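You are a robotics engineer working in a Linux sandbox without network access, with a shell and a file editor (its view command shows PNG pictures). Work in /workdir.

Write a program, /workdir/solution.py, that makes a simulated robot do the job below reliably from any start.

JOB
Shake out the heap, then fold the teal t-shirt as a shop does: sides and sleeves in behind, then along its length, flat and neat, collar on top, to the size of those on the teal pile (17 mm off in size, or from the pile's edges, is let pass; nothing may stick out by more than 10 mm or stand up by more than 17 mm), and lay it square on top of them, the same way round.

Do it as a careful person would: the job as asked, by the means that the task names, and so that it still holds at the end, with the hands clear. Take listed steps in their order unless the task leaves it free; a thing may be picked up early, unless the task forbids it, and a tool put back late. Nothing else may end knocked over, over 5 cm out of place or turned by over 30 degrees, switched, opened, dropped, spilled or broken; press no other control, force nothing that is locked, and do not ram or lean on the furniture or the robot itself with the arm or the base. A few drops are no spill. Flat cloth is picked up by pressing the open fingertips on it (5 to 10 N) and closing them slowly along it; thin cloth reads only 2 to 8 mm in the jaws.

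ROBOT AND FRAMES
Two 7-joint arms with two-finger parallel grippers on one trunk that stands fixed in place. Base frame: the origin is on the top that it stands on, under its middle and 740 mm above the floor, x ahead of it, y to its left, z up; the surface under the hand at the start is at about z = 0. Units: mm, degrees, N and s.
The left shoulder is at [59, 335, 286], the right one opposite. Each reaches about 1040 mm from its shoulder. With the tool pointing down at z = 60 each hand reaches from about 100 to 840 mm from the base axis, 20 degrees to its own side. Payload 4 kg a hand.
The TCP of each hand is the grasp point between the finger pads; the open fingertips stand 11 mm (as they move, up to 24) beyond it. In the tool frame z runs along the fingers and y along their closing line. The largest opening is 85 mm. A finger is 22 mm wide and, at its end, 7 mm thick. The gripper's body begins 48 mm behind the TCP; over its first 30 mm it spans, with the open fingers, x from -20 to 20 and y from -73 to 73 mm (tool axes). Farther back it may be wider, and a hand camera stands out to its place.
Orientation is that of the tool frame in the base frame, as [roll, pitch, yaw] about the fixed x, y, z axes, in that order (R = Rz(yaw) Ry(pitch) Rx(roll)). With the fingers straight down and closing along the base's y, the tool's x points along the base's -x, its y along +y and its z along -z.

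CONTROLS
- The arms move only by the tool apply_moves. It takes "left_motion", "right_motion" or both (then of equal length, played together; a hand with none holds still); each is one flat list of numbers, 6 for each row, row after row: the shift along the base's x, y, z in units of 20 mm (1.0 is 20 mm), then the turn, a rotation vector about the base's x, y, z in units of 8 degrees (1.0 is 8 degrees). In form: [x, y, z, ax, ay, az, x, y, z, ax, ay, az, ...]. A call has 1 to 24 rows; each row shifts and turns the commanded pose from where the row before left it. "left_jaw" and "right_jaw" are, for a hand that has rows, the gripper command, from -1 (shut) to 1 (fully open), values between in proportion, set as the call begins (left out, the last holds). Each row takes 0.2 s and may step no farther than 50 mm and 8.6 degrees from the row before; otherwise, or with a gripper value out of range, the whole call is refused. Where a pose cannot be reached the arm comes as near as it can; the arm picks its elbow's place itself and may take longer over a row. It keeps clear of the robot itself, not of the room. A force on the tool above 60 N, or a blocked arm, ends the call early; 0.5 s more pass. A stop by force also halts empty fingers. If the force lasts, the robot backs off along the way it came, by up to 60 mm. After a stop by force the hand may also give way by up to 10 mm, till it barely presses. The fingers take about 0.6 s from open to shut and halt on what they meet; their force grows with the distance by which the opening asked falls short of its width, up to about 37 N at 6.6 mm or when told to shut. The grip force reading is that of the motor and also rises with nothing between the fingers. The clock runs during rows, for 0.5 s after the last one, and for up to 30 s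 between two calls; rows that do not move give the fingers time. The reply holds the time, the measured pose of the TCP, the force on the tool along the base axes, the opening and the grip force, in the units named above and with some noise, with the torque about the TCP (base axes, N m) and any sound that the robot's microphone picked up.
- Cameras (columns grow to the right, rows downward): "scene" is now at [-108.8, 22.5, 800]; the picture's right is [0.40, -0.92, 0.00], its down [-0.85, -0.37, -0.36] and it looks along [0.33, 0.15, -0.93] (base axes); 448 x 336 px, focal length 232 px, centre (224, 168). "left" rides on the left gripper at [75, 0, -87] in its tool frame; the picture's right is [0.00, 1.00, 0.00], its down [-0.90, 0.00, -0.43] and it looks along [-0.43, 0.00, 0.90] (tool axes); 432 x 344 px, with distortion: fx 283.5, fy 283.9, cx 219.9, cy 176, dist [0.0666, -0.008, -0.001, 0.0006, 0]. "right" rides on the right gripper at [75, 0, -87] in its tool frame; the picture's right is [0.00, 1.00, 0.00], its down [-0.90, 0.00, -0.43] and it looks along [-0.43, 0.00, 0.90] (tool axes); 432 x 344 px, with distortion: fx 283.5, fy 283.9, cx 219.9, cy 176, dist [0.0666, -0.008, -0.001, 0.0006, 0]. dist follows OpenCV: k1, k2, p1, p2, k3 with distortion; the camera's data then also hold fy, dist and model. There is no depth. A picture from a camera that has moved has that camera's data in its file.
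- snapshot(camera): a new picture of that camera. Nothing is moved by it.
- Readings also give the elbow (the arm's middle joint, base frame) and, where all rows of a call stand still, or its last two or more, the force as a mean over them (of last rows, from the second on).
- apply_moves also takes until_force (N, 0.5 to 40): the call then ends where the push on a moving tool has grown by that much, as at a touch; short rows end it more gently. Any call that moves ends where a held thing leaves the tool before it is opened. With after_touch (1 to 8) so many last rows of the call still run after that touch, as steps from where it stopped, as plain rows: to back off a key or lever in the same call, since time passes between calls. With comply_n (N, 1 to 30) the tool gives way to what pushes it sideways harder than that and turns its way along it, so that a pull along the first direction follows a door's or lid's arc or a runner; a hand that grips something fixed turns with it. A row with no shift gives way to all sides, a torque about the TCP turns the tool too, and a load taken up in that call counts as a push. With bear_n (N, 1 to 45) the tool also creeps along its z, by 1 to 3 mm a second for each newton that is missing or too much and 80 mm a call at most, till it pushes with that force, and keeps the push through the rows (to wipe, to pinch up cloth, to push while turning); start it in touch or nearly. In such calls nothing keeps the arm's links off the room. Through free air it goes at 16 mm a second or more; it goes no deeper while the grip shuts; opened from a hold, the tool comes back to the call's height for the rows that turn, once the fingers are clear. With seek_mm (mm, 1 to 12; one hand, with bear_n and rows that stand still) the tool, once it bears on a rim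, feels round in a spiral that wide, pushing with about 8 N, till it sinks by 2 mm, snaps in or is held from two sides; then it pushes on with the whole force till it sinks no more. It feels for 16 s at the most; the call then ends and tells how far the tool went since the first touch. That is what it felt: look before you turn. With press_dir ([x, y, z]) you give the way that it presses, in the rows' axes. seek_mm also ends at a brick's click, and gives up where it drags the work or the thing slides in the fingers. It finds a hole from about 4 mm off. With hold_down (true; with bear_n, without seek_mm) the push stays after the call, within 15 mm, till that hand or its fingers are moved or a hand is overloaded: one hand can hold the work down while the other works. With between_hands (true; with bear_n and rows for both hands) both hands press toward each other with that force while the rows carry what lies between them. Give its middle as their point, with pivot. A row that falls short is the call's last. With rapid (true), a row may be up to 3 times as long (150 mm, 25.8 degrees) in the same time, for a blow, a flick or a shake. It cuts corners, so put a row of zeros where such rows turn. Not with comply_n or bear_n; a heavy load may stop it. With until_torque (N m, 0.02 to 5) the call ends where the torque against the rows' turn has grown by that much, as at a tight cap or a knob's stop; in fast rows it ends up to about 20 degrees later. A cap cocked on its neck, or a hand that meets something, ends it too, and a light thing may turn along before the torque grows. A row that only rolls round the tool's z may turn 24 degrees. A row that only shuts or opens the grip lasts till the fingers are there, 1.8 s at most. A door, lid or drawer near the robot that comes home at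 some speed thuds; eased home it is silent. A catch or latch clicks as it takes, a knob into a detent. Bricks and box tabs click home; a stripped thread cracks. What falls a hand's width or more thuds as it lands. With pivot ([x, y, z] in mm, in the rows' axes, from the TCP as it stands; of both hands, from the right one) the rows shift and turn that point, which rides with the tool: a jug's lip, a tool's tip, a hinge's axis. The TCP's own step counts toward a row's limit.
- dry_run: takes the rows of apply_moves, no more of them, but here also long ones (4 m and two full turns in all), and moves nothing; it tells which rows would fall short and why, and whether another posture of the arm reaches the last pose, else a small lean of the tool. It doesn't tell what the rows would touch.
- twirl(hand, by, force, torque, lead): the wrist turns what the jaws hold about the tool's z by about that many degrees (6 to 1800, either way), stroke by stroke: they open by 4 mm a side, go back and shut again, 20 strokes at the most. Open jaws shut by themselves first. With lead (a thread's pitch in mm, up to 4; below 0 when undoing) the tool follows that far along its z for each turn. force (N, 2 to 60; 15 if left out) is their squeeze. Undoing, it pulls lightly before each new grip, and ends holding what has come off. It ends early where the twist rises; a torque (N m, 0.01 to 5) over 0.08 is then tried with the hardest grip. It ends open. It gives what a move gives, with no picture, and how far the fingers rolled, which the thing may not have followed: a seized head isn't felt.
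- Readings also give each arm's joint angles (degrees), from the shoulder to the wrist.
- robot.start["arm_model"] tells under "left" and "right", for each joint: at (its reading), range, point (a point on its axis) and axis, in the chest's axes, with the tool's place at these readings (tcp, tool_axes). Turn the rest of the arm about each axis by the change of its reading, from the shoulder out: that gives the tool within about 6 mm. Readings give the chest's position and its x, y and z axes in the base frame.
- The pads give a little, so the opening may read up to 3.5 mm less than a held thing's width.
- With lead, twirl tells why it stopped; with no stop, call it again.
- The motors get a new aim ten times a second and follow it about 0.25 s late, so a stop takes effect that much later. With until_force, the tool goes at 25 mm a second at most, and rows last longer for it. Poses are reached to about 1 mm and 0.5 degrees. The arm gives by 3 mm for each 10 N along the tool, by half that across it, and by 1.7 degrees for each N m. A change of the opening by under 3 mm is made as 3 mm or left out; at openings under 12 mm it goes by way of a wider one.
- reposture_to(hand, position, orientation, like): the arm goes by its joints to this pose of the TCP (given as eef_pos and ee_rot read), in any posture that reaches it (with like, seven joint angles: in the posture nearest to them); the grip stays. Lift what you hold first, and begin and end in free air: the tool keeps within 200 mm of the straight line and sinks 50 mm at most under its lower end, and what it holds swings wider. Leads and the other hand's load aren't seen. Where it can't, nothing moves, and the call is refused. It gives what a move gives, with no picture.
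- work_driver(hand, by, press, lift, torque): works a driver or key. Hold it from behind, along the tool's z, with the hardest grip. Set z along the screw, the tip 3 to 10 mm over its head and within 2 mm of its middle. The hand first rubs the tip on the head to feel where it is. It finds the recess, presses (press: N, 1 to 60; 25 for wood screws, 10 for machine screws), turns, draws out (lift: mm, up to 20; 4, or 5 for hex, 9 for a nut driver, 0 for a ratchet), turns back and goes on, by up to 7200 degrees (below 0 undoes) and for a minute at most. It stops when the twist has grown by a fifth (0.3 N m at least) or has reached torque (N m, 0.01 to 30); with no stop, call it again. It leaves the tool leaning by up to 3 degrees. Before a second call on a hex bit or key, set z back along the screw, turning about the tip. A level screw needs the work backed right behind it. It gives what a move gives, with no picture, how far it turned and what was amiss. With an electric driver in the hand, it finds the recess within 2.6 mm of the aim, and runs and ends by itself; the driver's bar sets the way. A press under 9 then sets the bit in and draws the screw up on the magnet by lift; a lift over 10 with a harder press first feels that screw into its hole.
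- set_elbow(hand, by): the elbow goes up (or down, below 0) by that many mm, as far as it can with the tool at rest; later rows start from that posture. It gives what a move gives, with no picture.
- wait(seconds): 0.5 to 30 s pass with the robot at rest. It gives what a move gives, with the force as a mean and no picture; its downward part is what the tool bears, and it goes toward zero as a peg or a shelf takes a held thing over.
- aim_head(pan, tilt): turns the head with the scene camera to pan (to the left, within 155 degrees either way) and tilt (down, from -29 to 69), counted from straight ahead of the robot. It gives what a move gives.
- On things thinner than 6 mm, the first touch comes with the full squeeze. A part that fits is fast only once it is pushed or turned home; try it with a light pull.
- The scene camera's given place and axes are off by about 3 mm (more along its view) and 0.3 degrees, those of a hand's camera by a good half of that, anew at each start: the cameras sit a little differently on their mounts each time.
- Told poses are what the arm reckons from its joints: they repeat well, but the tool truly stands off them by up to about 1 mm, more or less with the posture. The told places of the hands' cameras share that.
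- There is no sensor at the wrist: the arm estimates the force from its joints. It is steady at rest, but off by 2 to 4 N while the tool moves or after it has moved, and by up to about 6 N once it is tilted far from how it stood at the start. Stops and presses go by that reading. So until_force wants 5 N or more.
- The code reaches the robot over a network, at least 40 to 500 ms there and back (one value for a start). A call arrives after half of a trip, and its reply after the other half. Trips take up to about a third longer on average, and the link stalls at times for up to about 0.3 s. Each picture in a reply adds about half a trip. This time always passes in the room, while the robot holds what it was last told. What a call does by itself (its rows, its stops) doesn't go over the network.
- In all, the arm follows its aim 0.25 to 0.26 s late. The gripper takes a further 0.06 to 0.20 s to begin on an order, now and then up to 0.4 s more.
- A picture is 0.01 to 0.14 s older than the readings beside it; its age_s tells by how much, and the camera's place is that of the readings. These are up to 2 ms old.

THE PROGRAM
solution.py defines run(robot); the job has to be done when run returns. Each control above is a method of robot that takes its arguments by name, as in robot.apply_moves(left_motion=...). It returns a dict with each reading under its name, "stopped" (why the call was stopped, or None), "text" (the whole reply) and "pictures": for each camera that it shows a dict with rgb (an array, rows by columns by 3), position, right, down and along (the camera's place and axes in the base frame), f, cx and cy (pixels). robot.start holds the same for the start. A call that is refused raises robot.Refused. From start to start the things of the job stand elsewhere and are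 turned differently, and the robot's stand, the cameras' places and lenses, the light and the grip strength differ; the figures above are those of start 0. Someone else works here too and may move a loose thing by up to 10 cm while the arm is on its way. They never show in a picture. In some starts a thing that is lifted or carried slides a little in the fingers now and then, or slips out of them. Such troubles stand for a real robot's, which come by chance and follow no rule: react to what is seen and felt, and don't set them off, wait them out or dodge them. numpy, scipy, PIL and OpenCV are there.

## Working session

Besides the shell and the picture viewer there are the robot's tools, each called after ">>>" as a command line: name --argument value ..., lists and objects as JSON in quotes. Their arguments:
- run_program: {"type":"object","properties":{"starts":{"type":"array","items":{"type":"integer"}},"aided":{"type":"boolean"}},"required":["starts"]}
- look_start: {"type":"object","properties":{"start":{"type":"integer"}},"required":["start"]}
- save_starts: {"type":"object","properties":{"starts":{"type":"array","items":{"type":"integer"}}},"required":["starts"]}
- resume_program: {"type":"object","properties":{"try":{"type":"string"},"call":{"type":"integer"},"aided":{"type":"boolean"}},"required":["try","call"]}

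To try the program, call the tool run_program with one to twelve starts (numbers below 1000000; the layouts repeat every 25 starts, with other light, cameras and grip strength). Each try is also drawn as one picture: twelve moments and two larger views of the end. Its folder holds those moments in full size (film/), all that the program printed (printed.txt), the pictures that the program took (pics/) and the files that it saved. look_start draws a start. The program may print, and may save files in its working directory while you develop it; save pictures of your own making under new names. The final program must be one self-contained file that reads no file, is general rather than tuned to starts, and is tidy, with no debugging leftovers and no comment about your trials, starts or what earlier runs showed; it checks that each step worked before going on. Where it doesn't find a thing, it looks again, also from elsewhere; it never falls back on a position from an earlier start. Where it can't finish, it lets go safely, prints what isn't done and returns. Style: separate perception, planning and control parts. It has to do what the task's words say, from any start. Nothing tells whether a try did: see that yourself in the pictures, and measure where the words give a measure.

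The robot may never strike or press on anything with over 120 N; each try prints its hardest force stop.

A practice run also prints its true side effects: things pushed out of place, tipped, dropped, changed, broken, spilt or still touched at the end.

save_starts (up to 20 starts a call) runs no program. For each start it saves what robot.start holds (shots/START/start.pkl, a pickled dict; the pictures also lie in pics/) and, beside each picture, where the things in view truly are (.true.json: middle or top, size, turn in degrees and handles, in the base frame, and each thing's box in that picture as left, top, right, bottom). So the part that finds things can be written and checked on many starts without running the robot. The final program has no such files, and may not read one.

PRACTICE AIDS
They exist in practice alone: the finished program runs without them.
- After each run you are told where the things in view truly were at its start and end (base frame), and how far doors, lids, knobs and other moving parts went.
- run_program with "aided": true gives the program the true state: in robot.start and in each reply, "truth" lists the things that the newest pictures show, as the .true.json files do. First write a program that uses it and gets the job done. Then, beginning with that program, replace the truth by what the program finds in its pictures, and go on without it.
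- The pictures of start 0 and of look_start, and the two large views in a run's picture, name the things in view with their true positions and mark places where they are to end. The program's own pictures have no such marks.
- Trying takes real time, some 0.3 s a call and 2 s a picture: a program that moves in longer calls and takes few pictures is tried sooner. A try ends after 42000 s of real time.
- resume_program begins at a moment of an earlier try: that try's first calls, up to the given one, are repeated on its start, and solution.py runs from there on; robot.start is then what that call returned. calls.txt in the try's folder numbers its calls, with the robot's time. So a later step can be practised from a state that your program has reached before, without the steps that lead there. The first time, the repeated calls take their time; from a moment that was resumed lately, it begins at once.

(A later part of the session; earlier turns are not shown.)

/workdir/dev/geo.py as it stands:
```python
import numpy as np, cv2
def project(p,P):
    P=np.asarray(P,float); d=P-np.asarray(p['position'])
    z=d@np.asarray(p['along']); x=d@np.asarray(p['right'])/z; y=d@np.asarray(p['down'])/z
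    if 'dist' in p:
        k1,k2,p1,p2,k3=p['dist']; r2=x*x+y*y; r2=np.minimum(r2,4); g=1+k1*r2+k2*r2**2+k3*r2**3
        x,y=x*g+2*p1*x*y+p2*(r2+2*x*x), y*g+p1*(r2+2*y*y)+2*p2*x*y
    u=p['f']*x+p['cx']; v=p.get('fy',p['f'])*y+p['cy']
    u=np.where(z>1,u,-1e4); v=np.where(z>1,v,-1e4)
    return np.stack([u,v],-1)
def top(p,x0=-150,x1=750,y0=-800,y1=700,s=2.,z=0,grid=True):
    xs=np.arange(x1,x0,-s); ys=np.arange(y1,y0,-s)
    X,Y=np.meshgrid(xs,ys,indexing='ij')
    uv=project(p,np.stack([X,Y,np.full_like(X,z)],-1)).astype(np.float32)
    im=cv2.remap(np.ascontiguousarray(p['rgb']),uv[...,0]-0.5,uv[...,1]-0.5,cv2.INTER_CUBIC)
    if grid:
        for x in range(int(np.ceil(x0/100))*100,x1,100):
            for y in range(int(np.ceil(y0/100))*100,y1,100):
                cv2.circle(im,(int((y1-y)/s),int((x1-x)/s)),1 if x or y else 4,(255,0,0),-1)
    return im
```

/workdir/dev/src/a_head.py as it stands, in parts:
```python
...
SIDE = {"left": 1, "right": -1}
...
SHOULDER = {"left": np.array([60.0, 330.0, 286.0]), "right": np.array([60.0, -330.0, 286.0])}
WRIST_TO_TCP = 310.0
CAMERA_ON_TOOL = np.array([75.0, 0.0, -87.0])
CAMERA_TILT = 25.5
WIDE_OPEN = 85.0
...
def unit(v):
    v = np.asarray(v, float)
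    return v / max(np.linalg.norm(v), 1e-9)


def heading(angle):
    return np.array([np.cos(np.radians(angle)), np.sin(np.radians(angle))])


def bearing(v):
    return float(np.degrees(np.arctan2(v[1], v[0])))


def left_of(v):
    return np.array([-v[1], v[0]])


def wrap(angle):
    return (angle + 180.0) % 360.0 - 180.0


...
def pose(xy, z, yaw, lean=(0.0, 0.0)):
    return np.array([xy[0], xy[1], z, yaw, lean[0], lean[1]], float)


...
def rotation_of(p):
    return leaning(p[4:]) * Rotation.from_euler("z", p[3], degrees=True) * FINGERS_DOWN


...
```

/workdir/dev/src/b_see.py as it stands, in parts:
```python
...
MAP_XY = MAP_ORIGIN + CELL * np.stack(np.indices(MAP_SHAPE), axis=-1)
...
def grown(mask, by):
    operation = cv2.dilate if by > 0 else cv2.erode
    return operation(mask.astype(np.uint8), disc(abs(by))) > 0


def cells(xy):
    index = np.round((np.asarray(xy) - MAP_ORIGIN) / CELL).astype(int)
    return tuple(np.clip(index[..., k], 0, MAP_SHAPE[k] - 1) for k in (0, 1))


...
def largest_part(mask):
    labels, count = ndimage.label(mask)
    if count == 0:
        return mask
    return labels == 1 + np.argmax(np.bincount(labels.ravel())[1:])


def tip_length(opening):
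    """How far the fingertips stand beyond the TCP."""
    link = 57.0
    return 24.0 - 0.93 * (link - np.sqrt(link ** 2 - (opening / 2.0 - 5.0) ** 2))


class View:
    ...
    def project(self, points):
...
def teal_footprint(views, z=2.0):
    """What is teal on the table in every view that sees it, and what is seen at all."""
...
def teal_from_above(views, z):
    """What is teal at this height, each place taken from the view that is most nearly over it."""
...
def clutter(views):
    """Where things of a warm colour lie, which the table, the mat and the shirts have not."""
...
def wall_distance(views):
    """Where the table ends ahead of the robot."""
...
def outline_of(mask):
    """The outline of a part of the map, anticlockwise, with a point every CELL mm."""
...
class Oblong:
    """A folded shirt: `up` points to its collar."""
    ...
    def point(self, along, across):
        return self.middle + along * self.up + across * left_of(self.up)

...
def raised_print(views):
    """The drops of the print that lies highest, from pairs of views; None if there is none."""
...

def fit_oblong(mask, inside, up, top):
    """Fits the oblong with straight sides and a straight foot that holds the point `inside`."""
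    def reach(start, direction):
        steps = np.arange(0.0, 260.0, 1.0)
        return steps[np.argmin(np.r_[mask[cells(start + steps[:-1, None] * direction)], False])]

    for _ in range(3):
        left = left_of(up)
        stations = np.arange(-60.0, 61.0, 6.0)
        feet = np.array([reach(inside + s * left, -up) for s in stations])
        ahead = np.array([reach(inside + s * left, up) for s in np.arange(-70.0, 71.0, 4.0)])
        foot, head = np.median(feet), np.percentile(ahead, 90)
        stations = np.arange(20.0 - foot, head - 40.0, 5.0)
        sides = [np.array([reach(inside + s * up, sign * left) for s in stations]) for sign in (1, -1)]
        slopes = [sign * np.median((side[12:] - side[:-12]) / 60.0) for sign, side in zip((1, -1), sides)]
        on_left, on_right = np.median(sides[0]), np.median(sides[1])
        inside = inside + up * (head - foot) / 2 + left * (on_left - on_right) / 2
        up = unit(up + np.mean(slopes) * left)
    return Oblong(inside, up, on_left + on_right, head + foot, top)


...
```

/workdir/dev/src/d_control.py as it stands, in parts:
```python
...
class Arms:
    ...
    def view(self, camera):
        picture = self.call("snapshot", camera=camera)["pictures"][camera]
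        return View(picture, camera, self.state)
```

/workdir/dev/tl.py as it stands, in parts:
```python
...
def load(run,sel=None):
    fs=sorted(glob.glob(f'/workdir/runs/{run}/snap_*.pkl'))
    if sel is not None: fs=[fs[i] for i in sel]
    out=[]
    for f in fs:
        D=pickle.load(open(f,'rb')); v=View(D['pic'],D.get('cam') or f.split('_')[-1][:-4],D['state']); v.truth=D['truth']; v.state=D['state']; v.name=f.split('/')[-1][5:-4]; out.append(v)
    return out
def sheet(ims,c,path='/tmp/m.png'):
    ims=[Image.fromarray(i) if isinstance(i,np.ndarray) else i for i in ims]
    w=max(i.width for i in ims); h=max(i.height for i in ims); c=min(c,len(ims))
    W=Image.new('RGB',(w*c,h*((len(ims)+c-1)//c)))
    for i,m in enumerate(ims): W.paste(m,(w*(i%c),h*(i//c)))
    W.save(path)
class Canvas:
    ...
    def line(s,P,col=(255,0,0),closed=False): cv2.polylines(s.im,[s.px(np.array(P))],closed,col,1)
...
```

```bash
cd /workdir; cat dev/e3.py; cut -c1-250 runs/005_start2/printed.txt | head -60
```

```text
def run(robot):
    r=R(robot); st=which(); f,a=heap_frame(robot.start['truth']); print(time.time())
    # left point, yaw, right point, yaw, opening, hold yaws
    V={2:((175,112),90,(300,-55),-35,35,(0,0)),
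       5:((215,112),90,(322,-32),-35,35,(0,0)),
       11:((212,112),0,(318,-36),-125,40,(90,-90)),
       10:((212,104),0,(314,-38),-125,30,(90,-90))}[st]
    L=P(*f(*V[0]),130,V[1]+a); Rr=P(*f(*V[2]),130,V[3]+a); w=V[4]
    L[3]=legal('left',L,L[3]); Rr[3]=legal('right',Rr,Rr[3]); print(L,Rr,r.cmd)
    r.go(left=L,right=Rr,rapid=True,jaws={'left':w,'right':w})
    r.snap('left'); r.snap('right')
    dz=lambda p,z:np.r_[p[:2],z,p[3:]]
    z=tip(w)+2-2.2
    r.go(left=[dz(L,45),dz(L,z+6),dz(L,z)],right=[dz(Rr,45),dz(Rr,z+6),dz(Rr,z)])
    r.grip({'left':0,'right':0},2)
    c=(L[1]+Rr[1])/2
    yl,yr=V[5]
    r.go(left=[dz(L,100),P(330,c+110,420,yl)],right=[dz(Rr,100),P(330,c-110,420,yr)])
    half=200 if st==2 else 150
    r.go(left=P(400,c+half,430,yl),right=P(400,c-half,430,yr))
    r.snap('scene')
    W=lambda x,z,y,s:P(x,c+s*half,z,y)
    sh=[(400,520),(400,520),(400,400),(400,400),(400,520),(400,520),(400,400),(400,400)]
    r.go(left=[W(x,z,yl,1) for x,z in sh],right=[W(x,z,yr,-1) for x,z in sh],rapid=True,step=130)
    r.snap('scene')
    lay=[(540,360),(530,300),(215,45),(185,30)]
    r.go(left=[W(x,z,yl,1) for x,z in lay],right=[W(x,z,yr,-1) for x,z in lay],step=35)
    r.grip({'left':50,'right':50},1)
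    r.go(left=[W(185,120,yl,1),P(300,c+120,400,yl)],right=[W(185,120,yr,-1),P(300,c-200,400,yr)],rapid=True)
    r.go(left=P(360,c+30,420,yl,-25*np.cos(np.radians(yl)),-25*np.sin(np.radians(yl))),right=P(300,c-300,400,yr),rapid=True,jaws={'left':85,'right':85})
    r.snap('left'); r.snap('right'); r.snap('scene')
    r.call('wait',seconds=2); r.call('wait',seconds=2); print(time.time())
1798740482.1829123
[175. 112. 130.  90.   0.   0.] [300. -55. 130. -35.   0.   0.] {'left': array([502.7, 374.5, 350. , 360. ,   0. ,  -0. ]), 'right': array([371.4, -58.8, 327.7,   0. ,  -0. ,   0. ])}
[1] apply t=4.5 real=6 L[175.4, 111.9, 130.2] F[0, 1, 1] w35.5 q7=9 | R[300.4, -55.1, 129.8] F[1, -2, 2] w34.8 q7=93 
   [2] snap0 left {'centre': [233.0, 33.0, 32.0], 'top_z': 111.0, 'own_corners': [[155.0, 20.0, 1.0], [226.0, 36.0, 1.0], [293.0, -59.0, 1.0], [170.0, 104.0, 1.0]], 'lies_open': 0.21, 'neck': [319.0, 20.0, 5.0]}
   [3] snap1 right {'centre': [233.0, 33.0, 32.0], 'top_z': 111.0, 'own_corners': [[155.0, 20.0, 1.0], [226.0, 36.0, 1.0], [293.0, -59.0, 1.0], [170.0, 104.0, 1.0]], 'lies_open': 0.21, 'neck': [319.0, 20.0, 5.0]}
[4] apply t=7.2 real=45 L[176.5, 112.6, 26.7] F[1, 1, 10] w35.5 q7=-18 | R[300.9, -54.9, 25.4] F[0, -2, 8] w35.2 q7=92 
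[5] apply t=13.0 real=168 L[177.1, 112.0, 28.0] F[3, 1, 15] w8.5 q7=-18 | R[301.7, -54.1, 26.5] F[1, -2, 10] w6.0 q7=92 
[6] apply t=14.4 real=36 L[180.9, 113.6, 112.0] F[0, 0, 1] w0.0 q7=7 | R[302.1, -56.0, 112.3] F[0, -1, -1] w5.5 q7=94 stopped in row 3 (left hand): the held thing left the tool; the commanded pose is now the measured one
      ! ['stopped in row 3 (left hand): the held thing left the tool; the commanded pose is now the measured one']
[7] apply t=18.7 real=78 L[399.4, 227.5, 429.5] F[0, 0, 0] w0.0 q7=151 | R[399.7, -171.6, 429.2] F[1, 0, -1] w5.5 q7=154 
   [8] snap2 scene {'centre': [379.0, -169.0, 160.0], 'top_z': 420.0, 'own_corners': [[279.0, -116.0, 2.0], [325.0, -196.0, 99.0], [394.0, -172.0, 410.0], [431.0, -211.0, 1.0]], 'lies_open': 0.15, 'neck': [301.0, -177.0, 188.0]}
[9] apply t=23.1 real=63 L[398.4, 227.7, 399.6] F[0, 0, 1] w0.0 q7=143 | R[400.2, -172.1, 400.3] F[0, 0, -1] w5.5 q7=154 
   [10] snap3 scene {'centre': [382.0, -172.0, 136.0], 'top_z': 391.0, 'own_corners': [[332.0, -137.0, 2.0], [324.0, -153.0, 67.0], [394.0, -173.0, 381.0], [388.0, -213.0, 1.0]], 'lies_open': 0.13, 'neck': [304.0, -143.0, 161.0]}
[11] apply t=27.9 real=87 L[248.0, 227.9, 72.8] F[1, 0, 0] w0.0 q7=84 | R[242.0, -171.9, 67.4] F[1, 0, -1] w5.5 q7=133 
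      ! ['left hand out of reach, approached as far as the arm can: row 18 (row 18: joint 4 at its end (1 is at the shoulder); short by 10.0 mm and 0.0 degrees)']
   OFF left [185. 228.  30.   0.   0.   0.] [-16.9, 32.9, -61.7, 145.1, 60.6, 33.3, 83.6]
   OFF right [ 185. -172.   30.    0.    0.    0.] [36.9, 21.3, -4.7, 142.2, 5.9, 16.6, 133.0]
[12] apply t=29.2 real=24 L[248.2, 227.8, 72.8] F[0, -1, 0] w50.5 q7=84 | R[242.3, -171.7, 67.5] F[1, 0, -1] w50.5 q7=133 
   OFF left [185. 228.  30.   0.   0.   0.] [-16.8, 32.9, -61.6, 145.0, 60.5, 33.3, 83.6]
   OFF right [ 185. -172.   30.    0.    0.    0.] [36.8, 21.3, -4.8, 142.2, 5.9, 16.6, 133.0]
[13] apply t=31.8 real=15 L[363.6, 146.8, 443.0] F[-1, 0, -1] w50.5 q7=122 | R[357.1, -171.6, 437.1] F[1, 0, 0] w50.5 q7=152 
   OFF left [300. 148. 400.   0.   0.   0.] [-23.8, 24.6, -89.2, 73.6, 25.5, 104.5, 121.5]
   OFF right [ 300. -172.  400.    0.    0.    0.] [24.5, 3.4, -3.5, 79.1, 0.1, 97.3, 151.9]
[14] apply t=34.6 real=4 L[395.8, 98.6, 453.4] F[0, 0, 1] w85.2 q7=130 | R[356.8, -271.6, 436.9] F[0, -1, -1] w85.2 q7=169 
      ! ['left hand out of reach, approached as far as the arm can: row 2 (row 2: joint 6 at its end (1 is at the shoulder); short by 51.0 mm and 12.0 degrees)']
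   OFF left [360.  58. 420.   0. -25.   0.] [5.5, 29.9, -52.9, 50.8, 13.8, 117.1, 129.7]
   OFF right [ 300. -272.  400.    0.    0.    0.] [15.3, -1.4, 4.4, 84.1, -0.1, 97.3, 169.0]
   [15] snap4 left {'centre': [356.0, -179.0, 25.0], 'top_z': 63.0, 'own_corners': [[276.0, -125.0, 2.0], [351.0, -147.0, 41.0], [216.0, -151.0, 8.0], [336.0, -215.0, 4.0]], 'lies_open': 0.2, 'neck': [408.0, -126.0, 35.0]}
   [16] snap5 right {'centre': [356.0, -179.0, 25.0], 'top_z': 63.0, 'own_corners': [[276.0, -125.0, 2.0], [351.0, -147.0, 41.0], [216.0, -151.0, 8.0], [336.0, -215.0, 4.0]], 'lies_open': 0.2, 'neck': [408.0, -126.0, 35.0]}
   [17] snap6 scene {'centre': [356.0, -179.0, 25.0], 'top_z': 63.0, 'own_corners': [[276.0, -125.0, 2.0], [351.0, -147.0, 41.0], [216.0, -151.0, 8.0], [336.0, -215.0, 4.0]], 'lies_open': 0.2, 'neck': [408.0, -126.0, 35.0]}
[18] wait t=37.9 real=4 L[395.9, 98.6, 453.3] F[0, 0, 1] w85.2 q7=130 | R[356.9, -271.2, 436.9] F[1, -1, 0] w85.2 q7=169 
[19] wait t=40.6 real=4 L[395.9, 98.6, 453.3] F[0, 0, 1] w85.2 q7=130 | R[356.9, -271.2, 436.9] F[1, -1, -1] w85.2 q7=169 
1798741026.0413444
```

```bash
cd /workdir; python3 dev/tops.py 1.2 4 260 260 3 005_start2:4 005_start5:-3 005_start10:-3 005_start11:-3 005_start2:0 005_start5:0 005_start10:0 005_start11:0
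```

```text
(no output)
```

View /tmp/m.png

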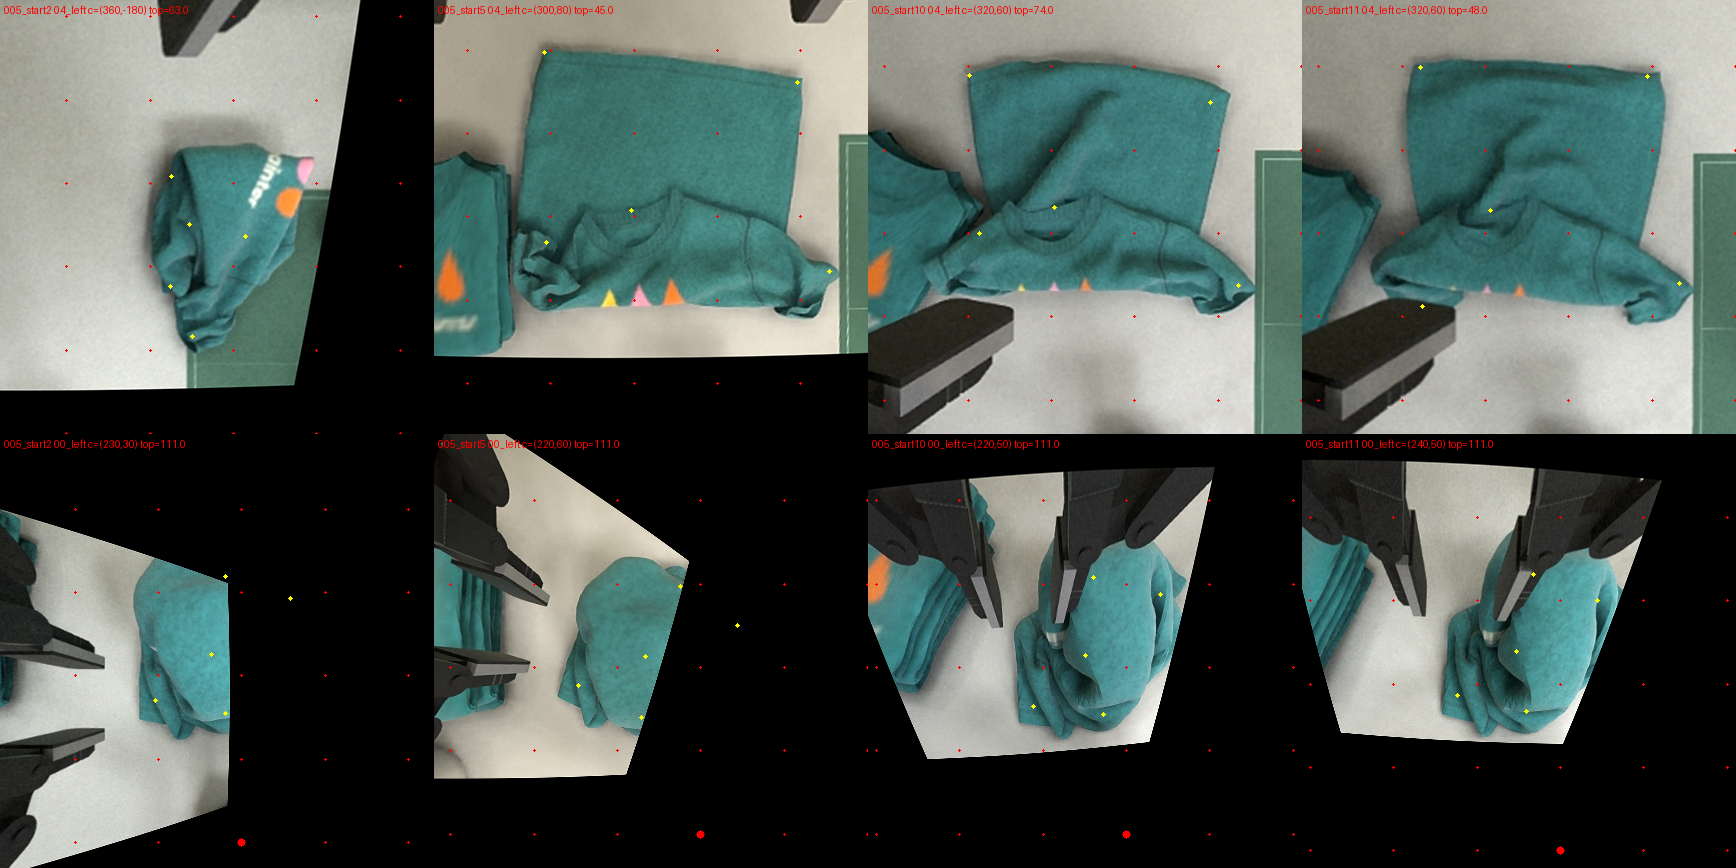

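```bash
cd /workdir; python3 - <<'E'
import pickle,json,glob,numpy as np
S=pickle.load(open('shots/0/start.pkl','rb'))
print(json.dumps(S['arm_model']['left'])[:1500])
for s in range(15):
    T={}
    for f in glob.glob(f'shots/{s}/pics/*.true.json'):
        for t in json.load(open(f))['things']:
            k=t['name']
            if k=='folded teal t-shirt' and t['centre'][2]<45: continue
            T[k]=t
    print(s,[(k[:8],[int(v) for v in t['centre'][:2]],t.get('yaw'),t.get('size') if 'duster' in k else '') for k,t in sorted(T.items())])
E
```

```text
{"at": [-14.37, 11.88, -39.8, 96.53, 8.03, 74.24, 152.95], "range": [[-175.0, 175.0], [-126.0, 126.0], [-175.0, 175.0], [2.0, 145.0], [-175.0, 175.0], [-117.0, 117.0], [-175.0, 175.0]], "point": [[60.0, 330.0, -128.3], [58.7, 335.2, 0.0], [99.0, 352.1, 205.9], [138.3, 357.1, 412.6], [314.7, 260.4, 357.5], [405.5, 214.0, 329.1], [406.2, 214.1, 161.6]], "axis": [[0.0, 0.0, -1.0], [-0.2482, 0.9687, 0.0], [0.1994, 0.0511, 0.9786], [0.4161, 0.8997, -0.1317], [0.8588, -0.4364, -0.2684], [0.4538, 0.8911, 0.0029], [0.0043, 0.0011, -1.0]], "slides": [false, false, false, false, false, false, false], "tcp": [406.8, 214.2, 19.6], "tool_axes": [[-1.0, -0.001, -0.0043], [-0.001, 1.0, 0.0011], [0.0043, 0.0011, -1.0]]}
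0 [('folded t', [261, 286], -73.0, ''), ('teal t-s', [160, 76], None, ''), ('yellow d', [440, -420], None, None)]
1 [('folded t', [231, 576], -97.0, ''), ('teal t-s', [221, 181], None, ''), ('yellow d', [440, -220], None, None)]
2 [('folded t', [278, 344], -95.0, ''), ('teal t-s', [233, 33], None, '')]
3 [('folded t', [267, 587], -86.0, ''), ('teal t-s', [235, 314], None, ''), ('yellow d', [440, -170], None, None)]
4 [('folded t', [293, 353], -99.0, ''), ('teal t-s', [151, 168], None, '')]
5 [('folded t', [255, 320], -85.0, ''), ('teal t-s', [219, 62], None, ''), ('yellow d', [440, -420], None, None)]
6 [('folded t', [135, 564], -75.0, ''), ('teal t-s', [243, 221], None, ''), ('yellow d', [440, -220], None, None)]
7 [('folded t', [237, 169], -101.0, ''), ('teal t-s', [219, -14], None, ''), ('yellow d', [440, -520], None, None)]
8 [('folded t', [249, 518], -103.0, ''), ('teal t-s', [228, 207], None, ''), ('yellow d', [440, -220], None, None)]
9 [('folded t', [241, 493], -102.0, ''), ('teal t-s', [259, 223], None, ''), ('yellow d', [440, -220], None, None)]
10 [('folded t', [294, 278], -114.0, ''), ('teal t-s', [221, 47], None, ''), ('yellow d', [440, -420], None, None)]
11 [('folded t', [286, 342], -112.0, ''), ('teal t-s', [245, 50], None, '')]
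12 [('folded t', [291, 313], -103.0, ''), ('teal t-s', [154, 80], None, ''), ('yellow d', [440, -420], None, None)]
13 [('folded t', [125, 548], -71.0, ''), ('teal t-s', [246, 279], None, ''), ('yellow d', [440, -220], None, None)]
14 [('folded t', [229, 592], -59.0, ''), ('teal t-s', [254, 244], None, ''), ('yellow d', [440, -170], None, None)]
```

```bash
cd /workdir; python3 - <<'E'
import re
p='dev/src/b_see.py'; s=open(p).read()
i=s.index('def fit_oblong')
s=s[:i]+'''def reach_in(mask, start, direction):
    """How far the mask goes on from the start in this direction."""
    steps = np.arange(0.0, 520.0)
    return steps[np.argmin(np.r_[mask[cells(start + steps[:-1, None] * direction)], False])]


def fit_oblong(mask, inside, up, top):
    """Fits the oblong with straight sides and a straight foot that holds the point `inside`."""
    for _ in range(3):
        left = left_of(up)
        foot = np.median([reach_in(mask, inside + s * left, -up) for s in np.arange(-60.0, 61.0, 6.0)])
        head = np.percentile([reach_in(mask, inside + s * left, up) for s in np.arange(-70.0, 71.0, 4.0)], 90)
        stations = np.arange(20.0 - foot, max(head - 40.0, 100.0 - foot), 5.0)
        sides = [np.array([reach_in(mask, inside + s * up, sign * left) for s in stations]) for sign in (1, -1)]
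        slopes = [sign * np.median((side[12:] - side[:-12]) / 60.0) for sign, side in zip((1, -1), sides)]
        on_left, on_right = np.median(sides[0]), np.median(sides[1])
        inside = inside + up * (head - foot) / 2 + left * (on_left - on_right) / 2
        up = unit(up + np.mean(slopes) * left)
    return Oblong(inside, up, on_left + on_right, head + foot, top)


def pile_in(view, drops):
    """The top shirt of the pile, from a view straight down on it and its print's drops.

    The print lies on the shirt's middle line, so teal that has no mirror image
    across that line belongs to something else.
    """
    top, middle = float(drops[:, 2].mean()), drops[1, :2]
    across = unit(drops[0, :2] - drops[2, :2])
    mask, _ = teal_from_above([view], top - 4.0)
    mirrored = MAP_XY - 2 * ((MAP_XY - middle) @ across)[..., None] * across
    return fit_oblong(mask & grown(mask[cells(mirrored)], 8), middle, -left_of(across), top)


@dataclass
class Room:
    wall: float
    clutter: np.ndarray
    pile: Oblong


def loose_teal(teal, room):
    """The shirt: the largest teal part that is not the pile."""
    return largest_part(grown(grown(teal & ~room.pile.mask(20.0), -5), 5) & teal)


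def beside_pile(view, pile):
    """Takes the pile, with all that it hides, out of what the view sees."""
    box = [np.r_[pile.point(a * (pile.length / 2 + 12), b * (pile.width / 2 + 14)), z]
           for a in (-1, 1) for b in (-1, 1) for z in (0.0, pile.top)]
    covered = np.zeros(view.hidden.shape, np.uint8)
    cv2.fillConvexPoly(covered, cv2.convexHull(view.project(box).astype(np.int32)), 1)
    view.hidden = view.hidden | (covered > 0)
    return view
'''
open(p,'w').write(s)
E
cat > dev/src/c_plan.py <<'E'


# --------------------------------------------------------------------------
# Planning
# --------------------------------------------------------------------------

UPPER_ARM, FOREARM = 420.8, 314.4
LEANS = np.array([v for v in itertools.product(np.arange(-50.0, 51.0, 2.0), repeat=2) if np.hypot(*v) <= 50])
POSTS = [(np.zeros(2), 50.0), (SHOULDER["left"][:2], 48.0), (SHOULDER["right"][:2], 48.0)]


def azimuth(hand, xy):
    return bearing(np.asarray(xy[:2]) - SHOULDER[hand][:2])


def in_roll_range(hand, xy, yaw):
    """The same yaw, counted so that it lies within the range of the wrist's roll."""
    out = azimuth(hand, xy)
    return out + SIDE[hand] * ((SIDE[hand] * (yaw - out)) % 360.0)


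def roll_room(hand, xy, yaw):
    """How far this yaw is from the ends of the wrist's roll."""
    return 180.0 - abs(SIDE[hand] * (yaw - azimuth(hand, xy)) - 180.0)


def within_reach(hand, point, leans):
    """For each lean: whether the arm can put its tool there at ease, with the elbow up."""
    size = np.radians(np.linalg.norm(leans, axis=1, keepdims=True))
    fingers = np.c_[np.radians(leans) * np.sinc(size / np.pi), -np.cos(size)]
    span = np.asarray(point, float) - WRIST_TO_TCP * fingers - SHOULDER[hand]
    far = np.linalg.norm(span, axis=1, keepdims=True)
    out = span / far
    along = (UPPER_ARM ** 2 - FOREARM ** 2 + far ** 2) / (2 * far)
    up = ([0.0, 0.0, 1.0] - out * out[:, 2:]) / np.sqrt(np.maximum(1 - out[:, 2:] ** 2, 1e-6))
    elbow = along * out + np.sqrt(np.maximum(UPPER_ARM ** 2 - along ** 2, 0.0)) * up
    bend = np.degrees(np.arccos(np.clip(((span - elbow) * fingers).sum(axis=1) / FOREARM, -1, 1)))
    return (far[:, 0] > 268) & (far[:, 0] < 712) & (bend < 108) & (np.hypot(span[:, 0], span[:, 1]) > 60)


def reaching(hand, xy, z, yaw, lean=(0.0, 0.0)):
    """The pose at this place whose lean is nearest to the wanted one and within reach."""
    leans = np.vstack([lean, LEANS])
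    cost = np.linalg.norm(leans - lean, axis=1) + 1000.0 * ~within_reach(hand, [xy[0], xy[1], z], leans)
    out = azimuth(hand, xy)
    yaw = out + SIDE[hand] * np.clip(SIDE[hand] * (yaw - out), 25.0, 335.0)
    return pose(xy, z, yaw, leans[np.argmin(cost)])


def camera_pose(hand, xy, height, yaw=None, towards=None):
    """The pose with the hand's camera over xy and what it looks towards clear of the fingers."""
    yaw = azimuth(hand, xy) + 180.0 if yaw is None else yaw
    aside = np.zeros(2) if towards is None else np.degrees(np.arctan(np.subtract(towards, xy) / height))
    p = pose(xy, height, in_roll_range(hand, xy, yaw), heading(yaw) * (CLEAR_VIEW - CAMERA_TILT) + aside)
    p[:3] -= rotation_of(p).apply(CAMERA_ON_TOOL)
    return reaching(hand, p[:2], p[2], p[3], p[4:])


def rest_pose(hand):
    return pose((380.0, SIDE[hand] * 400.0), 380.0, SIDE[hand] * 180.0)


def clearance(p, opening, room):
    """How far the hand stays from the wall, the posts and the pile."""
    knuckle = opening / 2.0 + 22.0
    balls = np.array([[0, opening / 2, 12, 11], [0, -opening / 2, 12, 11], [0, knuckle, -45, 20], [0, -knuckle, -45, 20],
                      [0, 0, -110, 48], [0, 0, -200, 48], [0, 0, -310, 55], [78, 0, -98, 30]], float)
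    centres, radii = p[:3] + rotation_of(p).apply(balls[:, :3]), balls[:, 3]
    gaps = [room.wall - centres[:, 0]]
    gaps += [np.linalg.norm(centres[:, :2] - middle, axis=1) - radius for middle, radius in POSTS]
    pile = room.pile
    local = abs((centres[:, :2] - pile.middle) @ np.c_[pile.up, left_of(pile.up)])
    beyond = np.c_[local - [pile.length / 2 + 8, pile.width / 2 + 10], centres[:, 2] - pile.top - 6]
    gaps.append(np.linalg.norm(np.maximum(beyond, 0.0), axis=1))
    return float(np.min(np.array(gaps) - radii))


def touching(xy, z, yaw, lean, opening):
    """The pose in which both fingertips just touch the height z round xy."""
    tip, tilt = tip_length(opening), np.radians(lean)
    ahead = tip * np.sin(tilt) - 11.0 * np.cos(tilt) * np.tanh(lean / 10.0)
    return pose(xy - ahead * heading(yaw), z + tip * np.cos(tilt) + 11.0 * abs(np.sin(tilt)), yaw, lean * heading(yaw))


def pinch_pose(hand, xy, z, opening, room, closing=None, camera_side=None):
    """The best pose for a pinch at xy, closing along the given line if it can; None if there is none."""
    options = []
    tilts = np.array(sorted(np.arange(-36.0, 37.0, 2.0), key=abs))
    for turn in np.arange(0.0, 360.0, 10.0):
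        yaw = in_roll_range(hand, xy, turn + (0.0 if closing is None else bearing(closing) + 90.0))
        poses = [touching(xy, z, yaw, tilt, opening) for tilt in tilts]
        for tilt, p in zip(tilts, poses):
            if within_reach(hand, p[:3], p[None, 4:])[0] and clearance(p, opening, room) > 4.0:
                cost = 1.5 * abs(tilt) + 2.0 * max(0.0, 55.0 - roll_room(hand, xy, yaw))
                if closing is not None:
                    cost += 0.7 * abs(wrap(2 * turn)) / 2
                if camera_side is not None:
                    cost += 8.0 * (1 + heading(yaw) @ camera_side)
                options.append((cost, p))
                break
    return min(options, key=lambda option: option[0])[1] if options else None


def work_line(room):
    """The y along which the shirt can be spread, hem to the wall, clear of everything else."""
    taken = MAP_XY[room.clutter | room.pile.mask(10.0)]
    taken = taken[(taken[:, 0] > 90) & (taken[:, 0] < room.wall - 50)]
    half = np.where(taken[:, 0] < 320, 225.0, 175.0)
    lines = np.arange(-240.0, 241.0, 5.0)
    overlap = np.array([np.max(half - abs(taken[:, 1] - y)) for y in lines])
    return float(lines[np.argmin(3.0 * np.maximum(overlap, 0.0) + abs(lines))])
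E
sed -i 's/^CAMERA_TILT = 25.5/CAMERA_TILT = 25.5\nCLEAR_VIEW = 9.5/' dev/src/a_head.py
cat > /tmp/t.py <<'E'
exec(open('/workdir/dev/tl.py').read())
ims=[]
for s in (0,1,3,4,6,7,10,12,13,14):
    V=load(f'007_start{s}')
    T=[t for v in V for t in v.truth if t['name']=='folded teal t-shirt' and t['centre'][2]>45][0]
    up=heading(T['yaw']+90); pile=Oblong(np.array(T['centre'][:2]),up,180,220,54)
    d=raised_print(V[6:8])
    if d is not None:
        p=pile_in(V[6],d); print(s,'pile err',p.middle-pile.middle,round(wrap(bearing(p.up)-bearing(up)),1),p.width,p.length,round(p.top))
    room=Room(wall_distance(V[:6]),clutter(V[:6]),pile)
    y=work_line(room); print(s,'line',y)
    teal,_=teal_footprint([beside_pile(v,pile) for v in V if v.camera!='scene'])
    m=loose_teal(teal,room); o=outline_of(m)
    c=Canvas([v for v in load(f'007_start{s}') if v.camera!='scene'],(300,y+60),330,420,2.2,label=str(s)); c.line(o); c.box(pile,(255,255,0))
    if room.clutter.any(): c.line(outline_of(largest_part(room.clutter)),(0,0,255))
    c.line([(575,y+156),(575,y-156),(300,y-156),(240,y-240),(145,y-140),(145,y+140),(240,y+240),(300,y+156)],(255,0,255),True)
    ims.append(c.im)
sheet(ims,4)
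E
time python3 /tmp/t.py
```

```text
0 pile err [-1. -0.] 0.6 180.0 219.5 54
0 line -70.0
1 line 70.0
3 line 120.0
4 pile err [0.2 1.3] 1.0 179.5 220.0 57
4 line 0.0
6 line 80.0
7 pile err [ 1.8 -0.4] -0.6 182.0 221.0 53
7 line -175.0
10 pile err [-3.9  1.5] 0.5 181.0 221.0 55
10 line -70.0
12 pile err [-4.5 -2.6] 1.4 180.0 220.0 56
12 line -20.0
13 line 70.0
14 line 120.0
real	0m8.760s
user	0m8.140s
sys	0m1.080s
```

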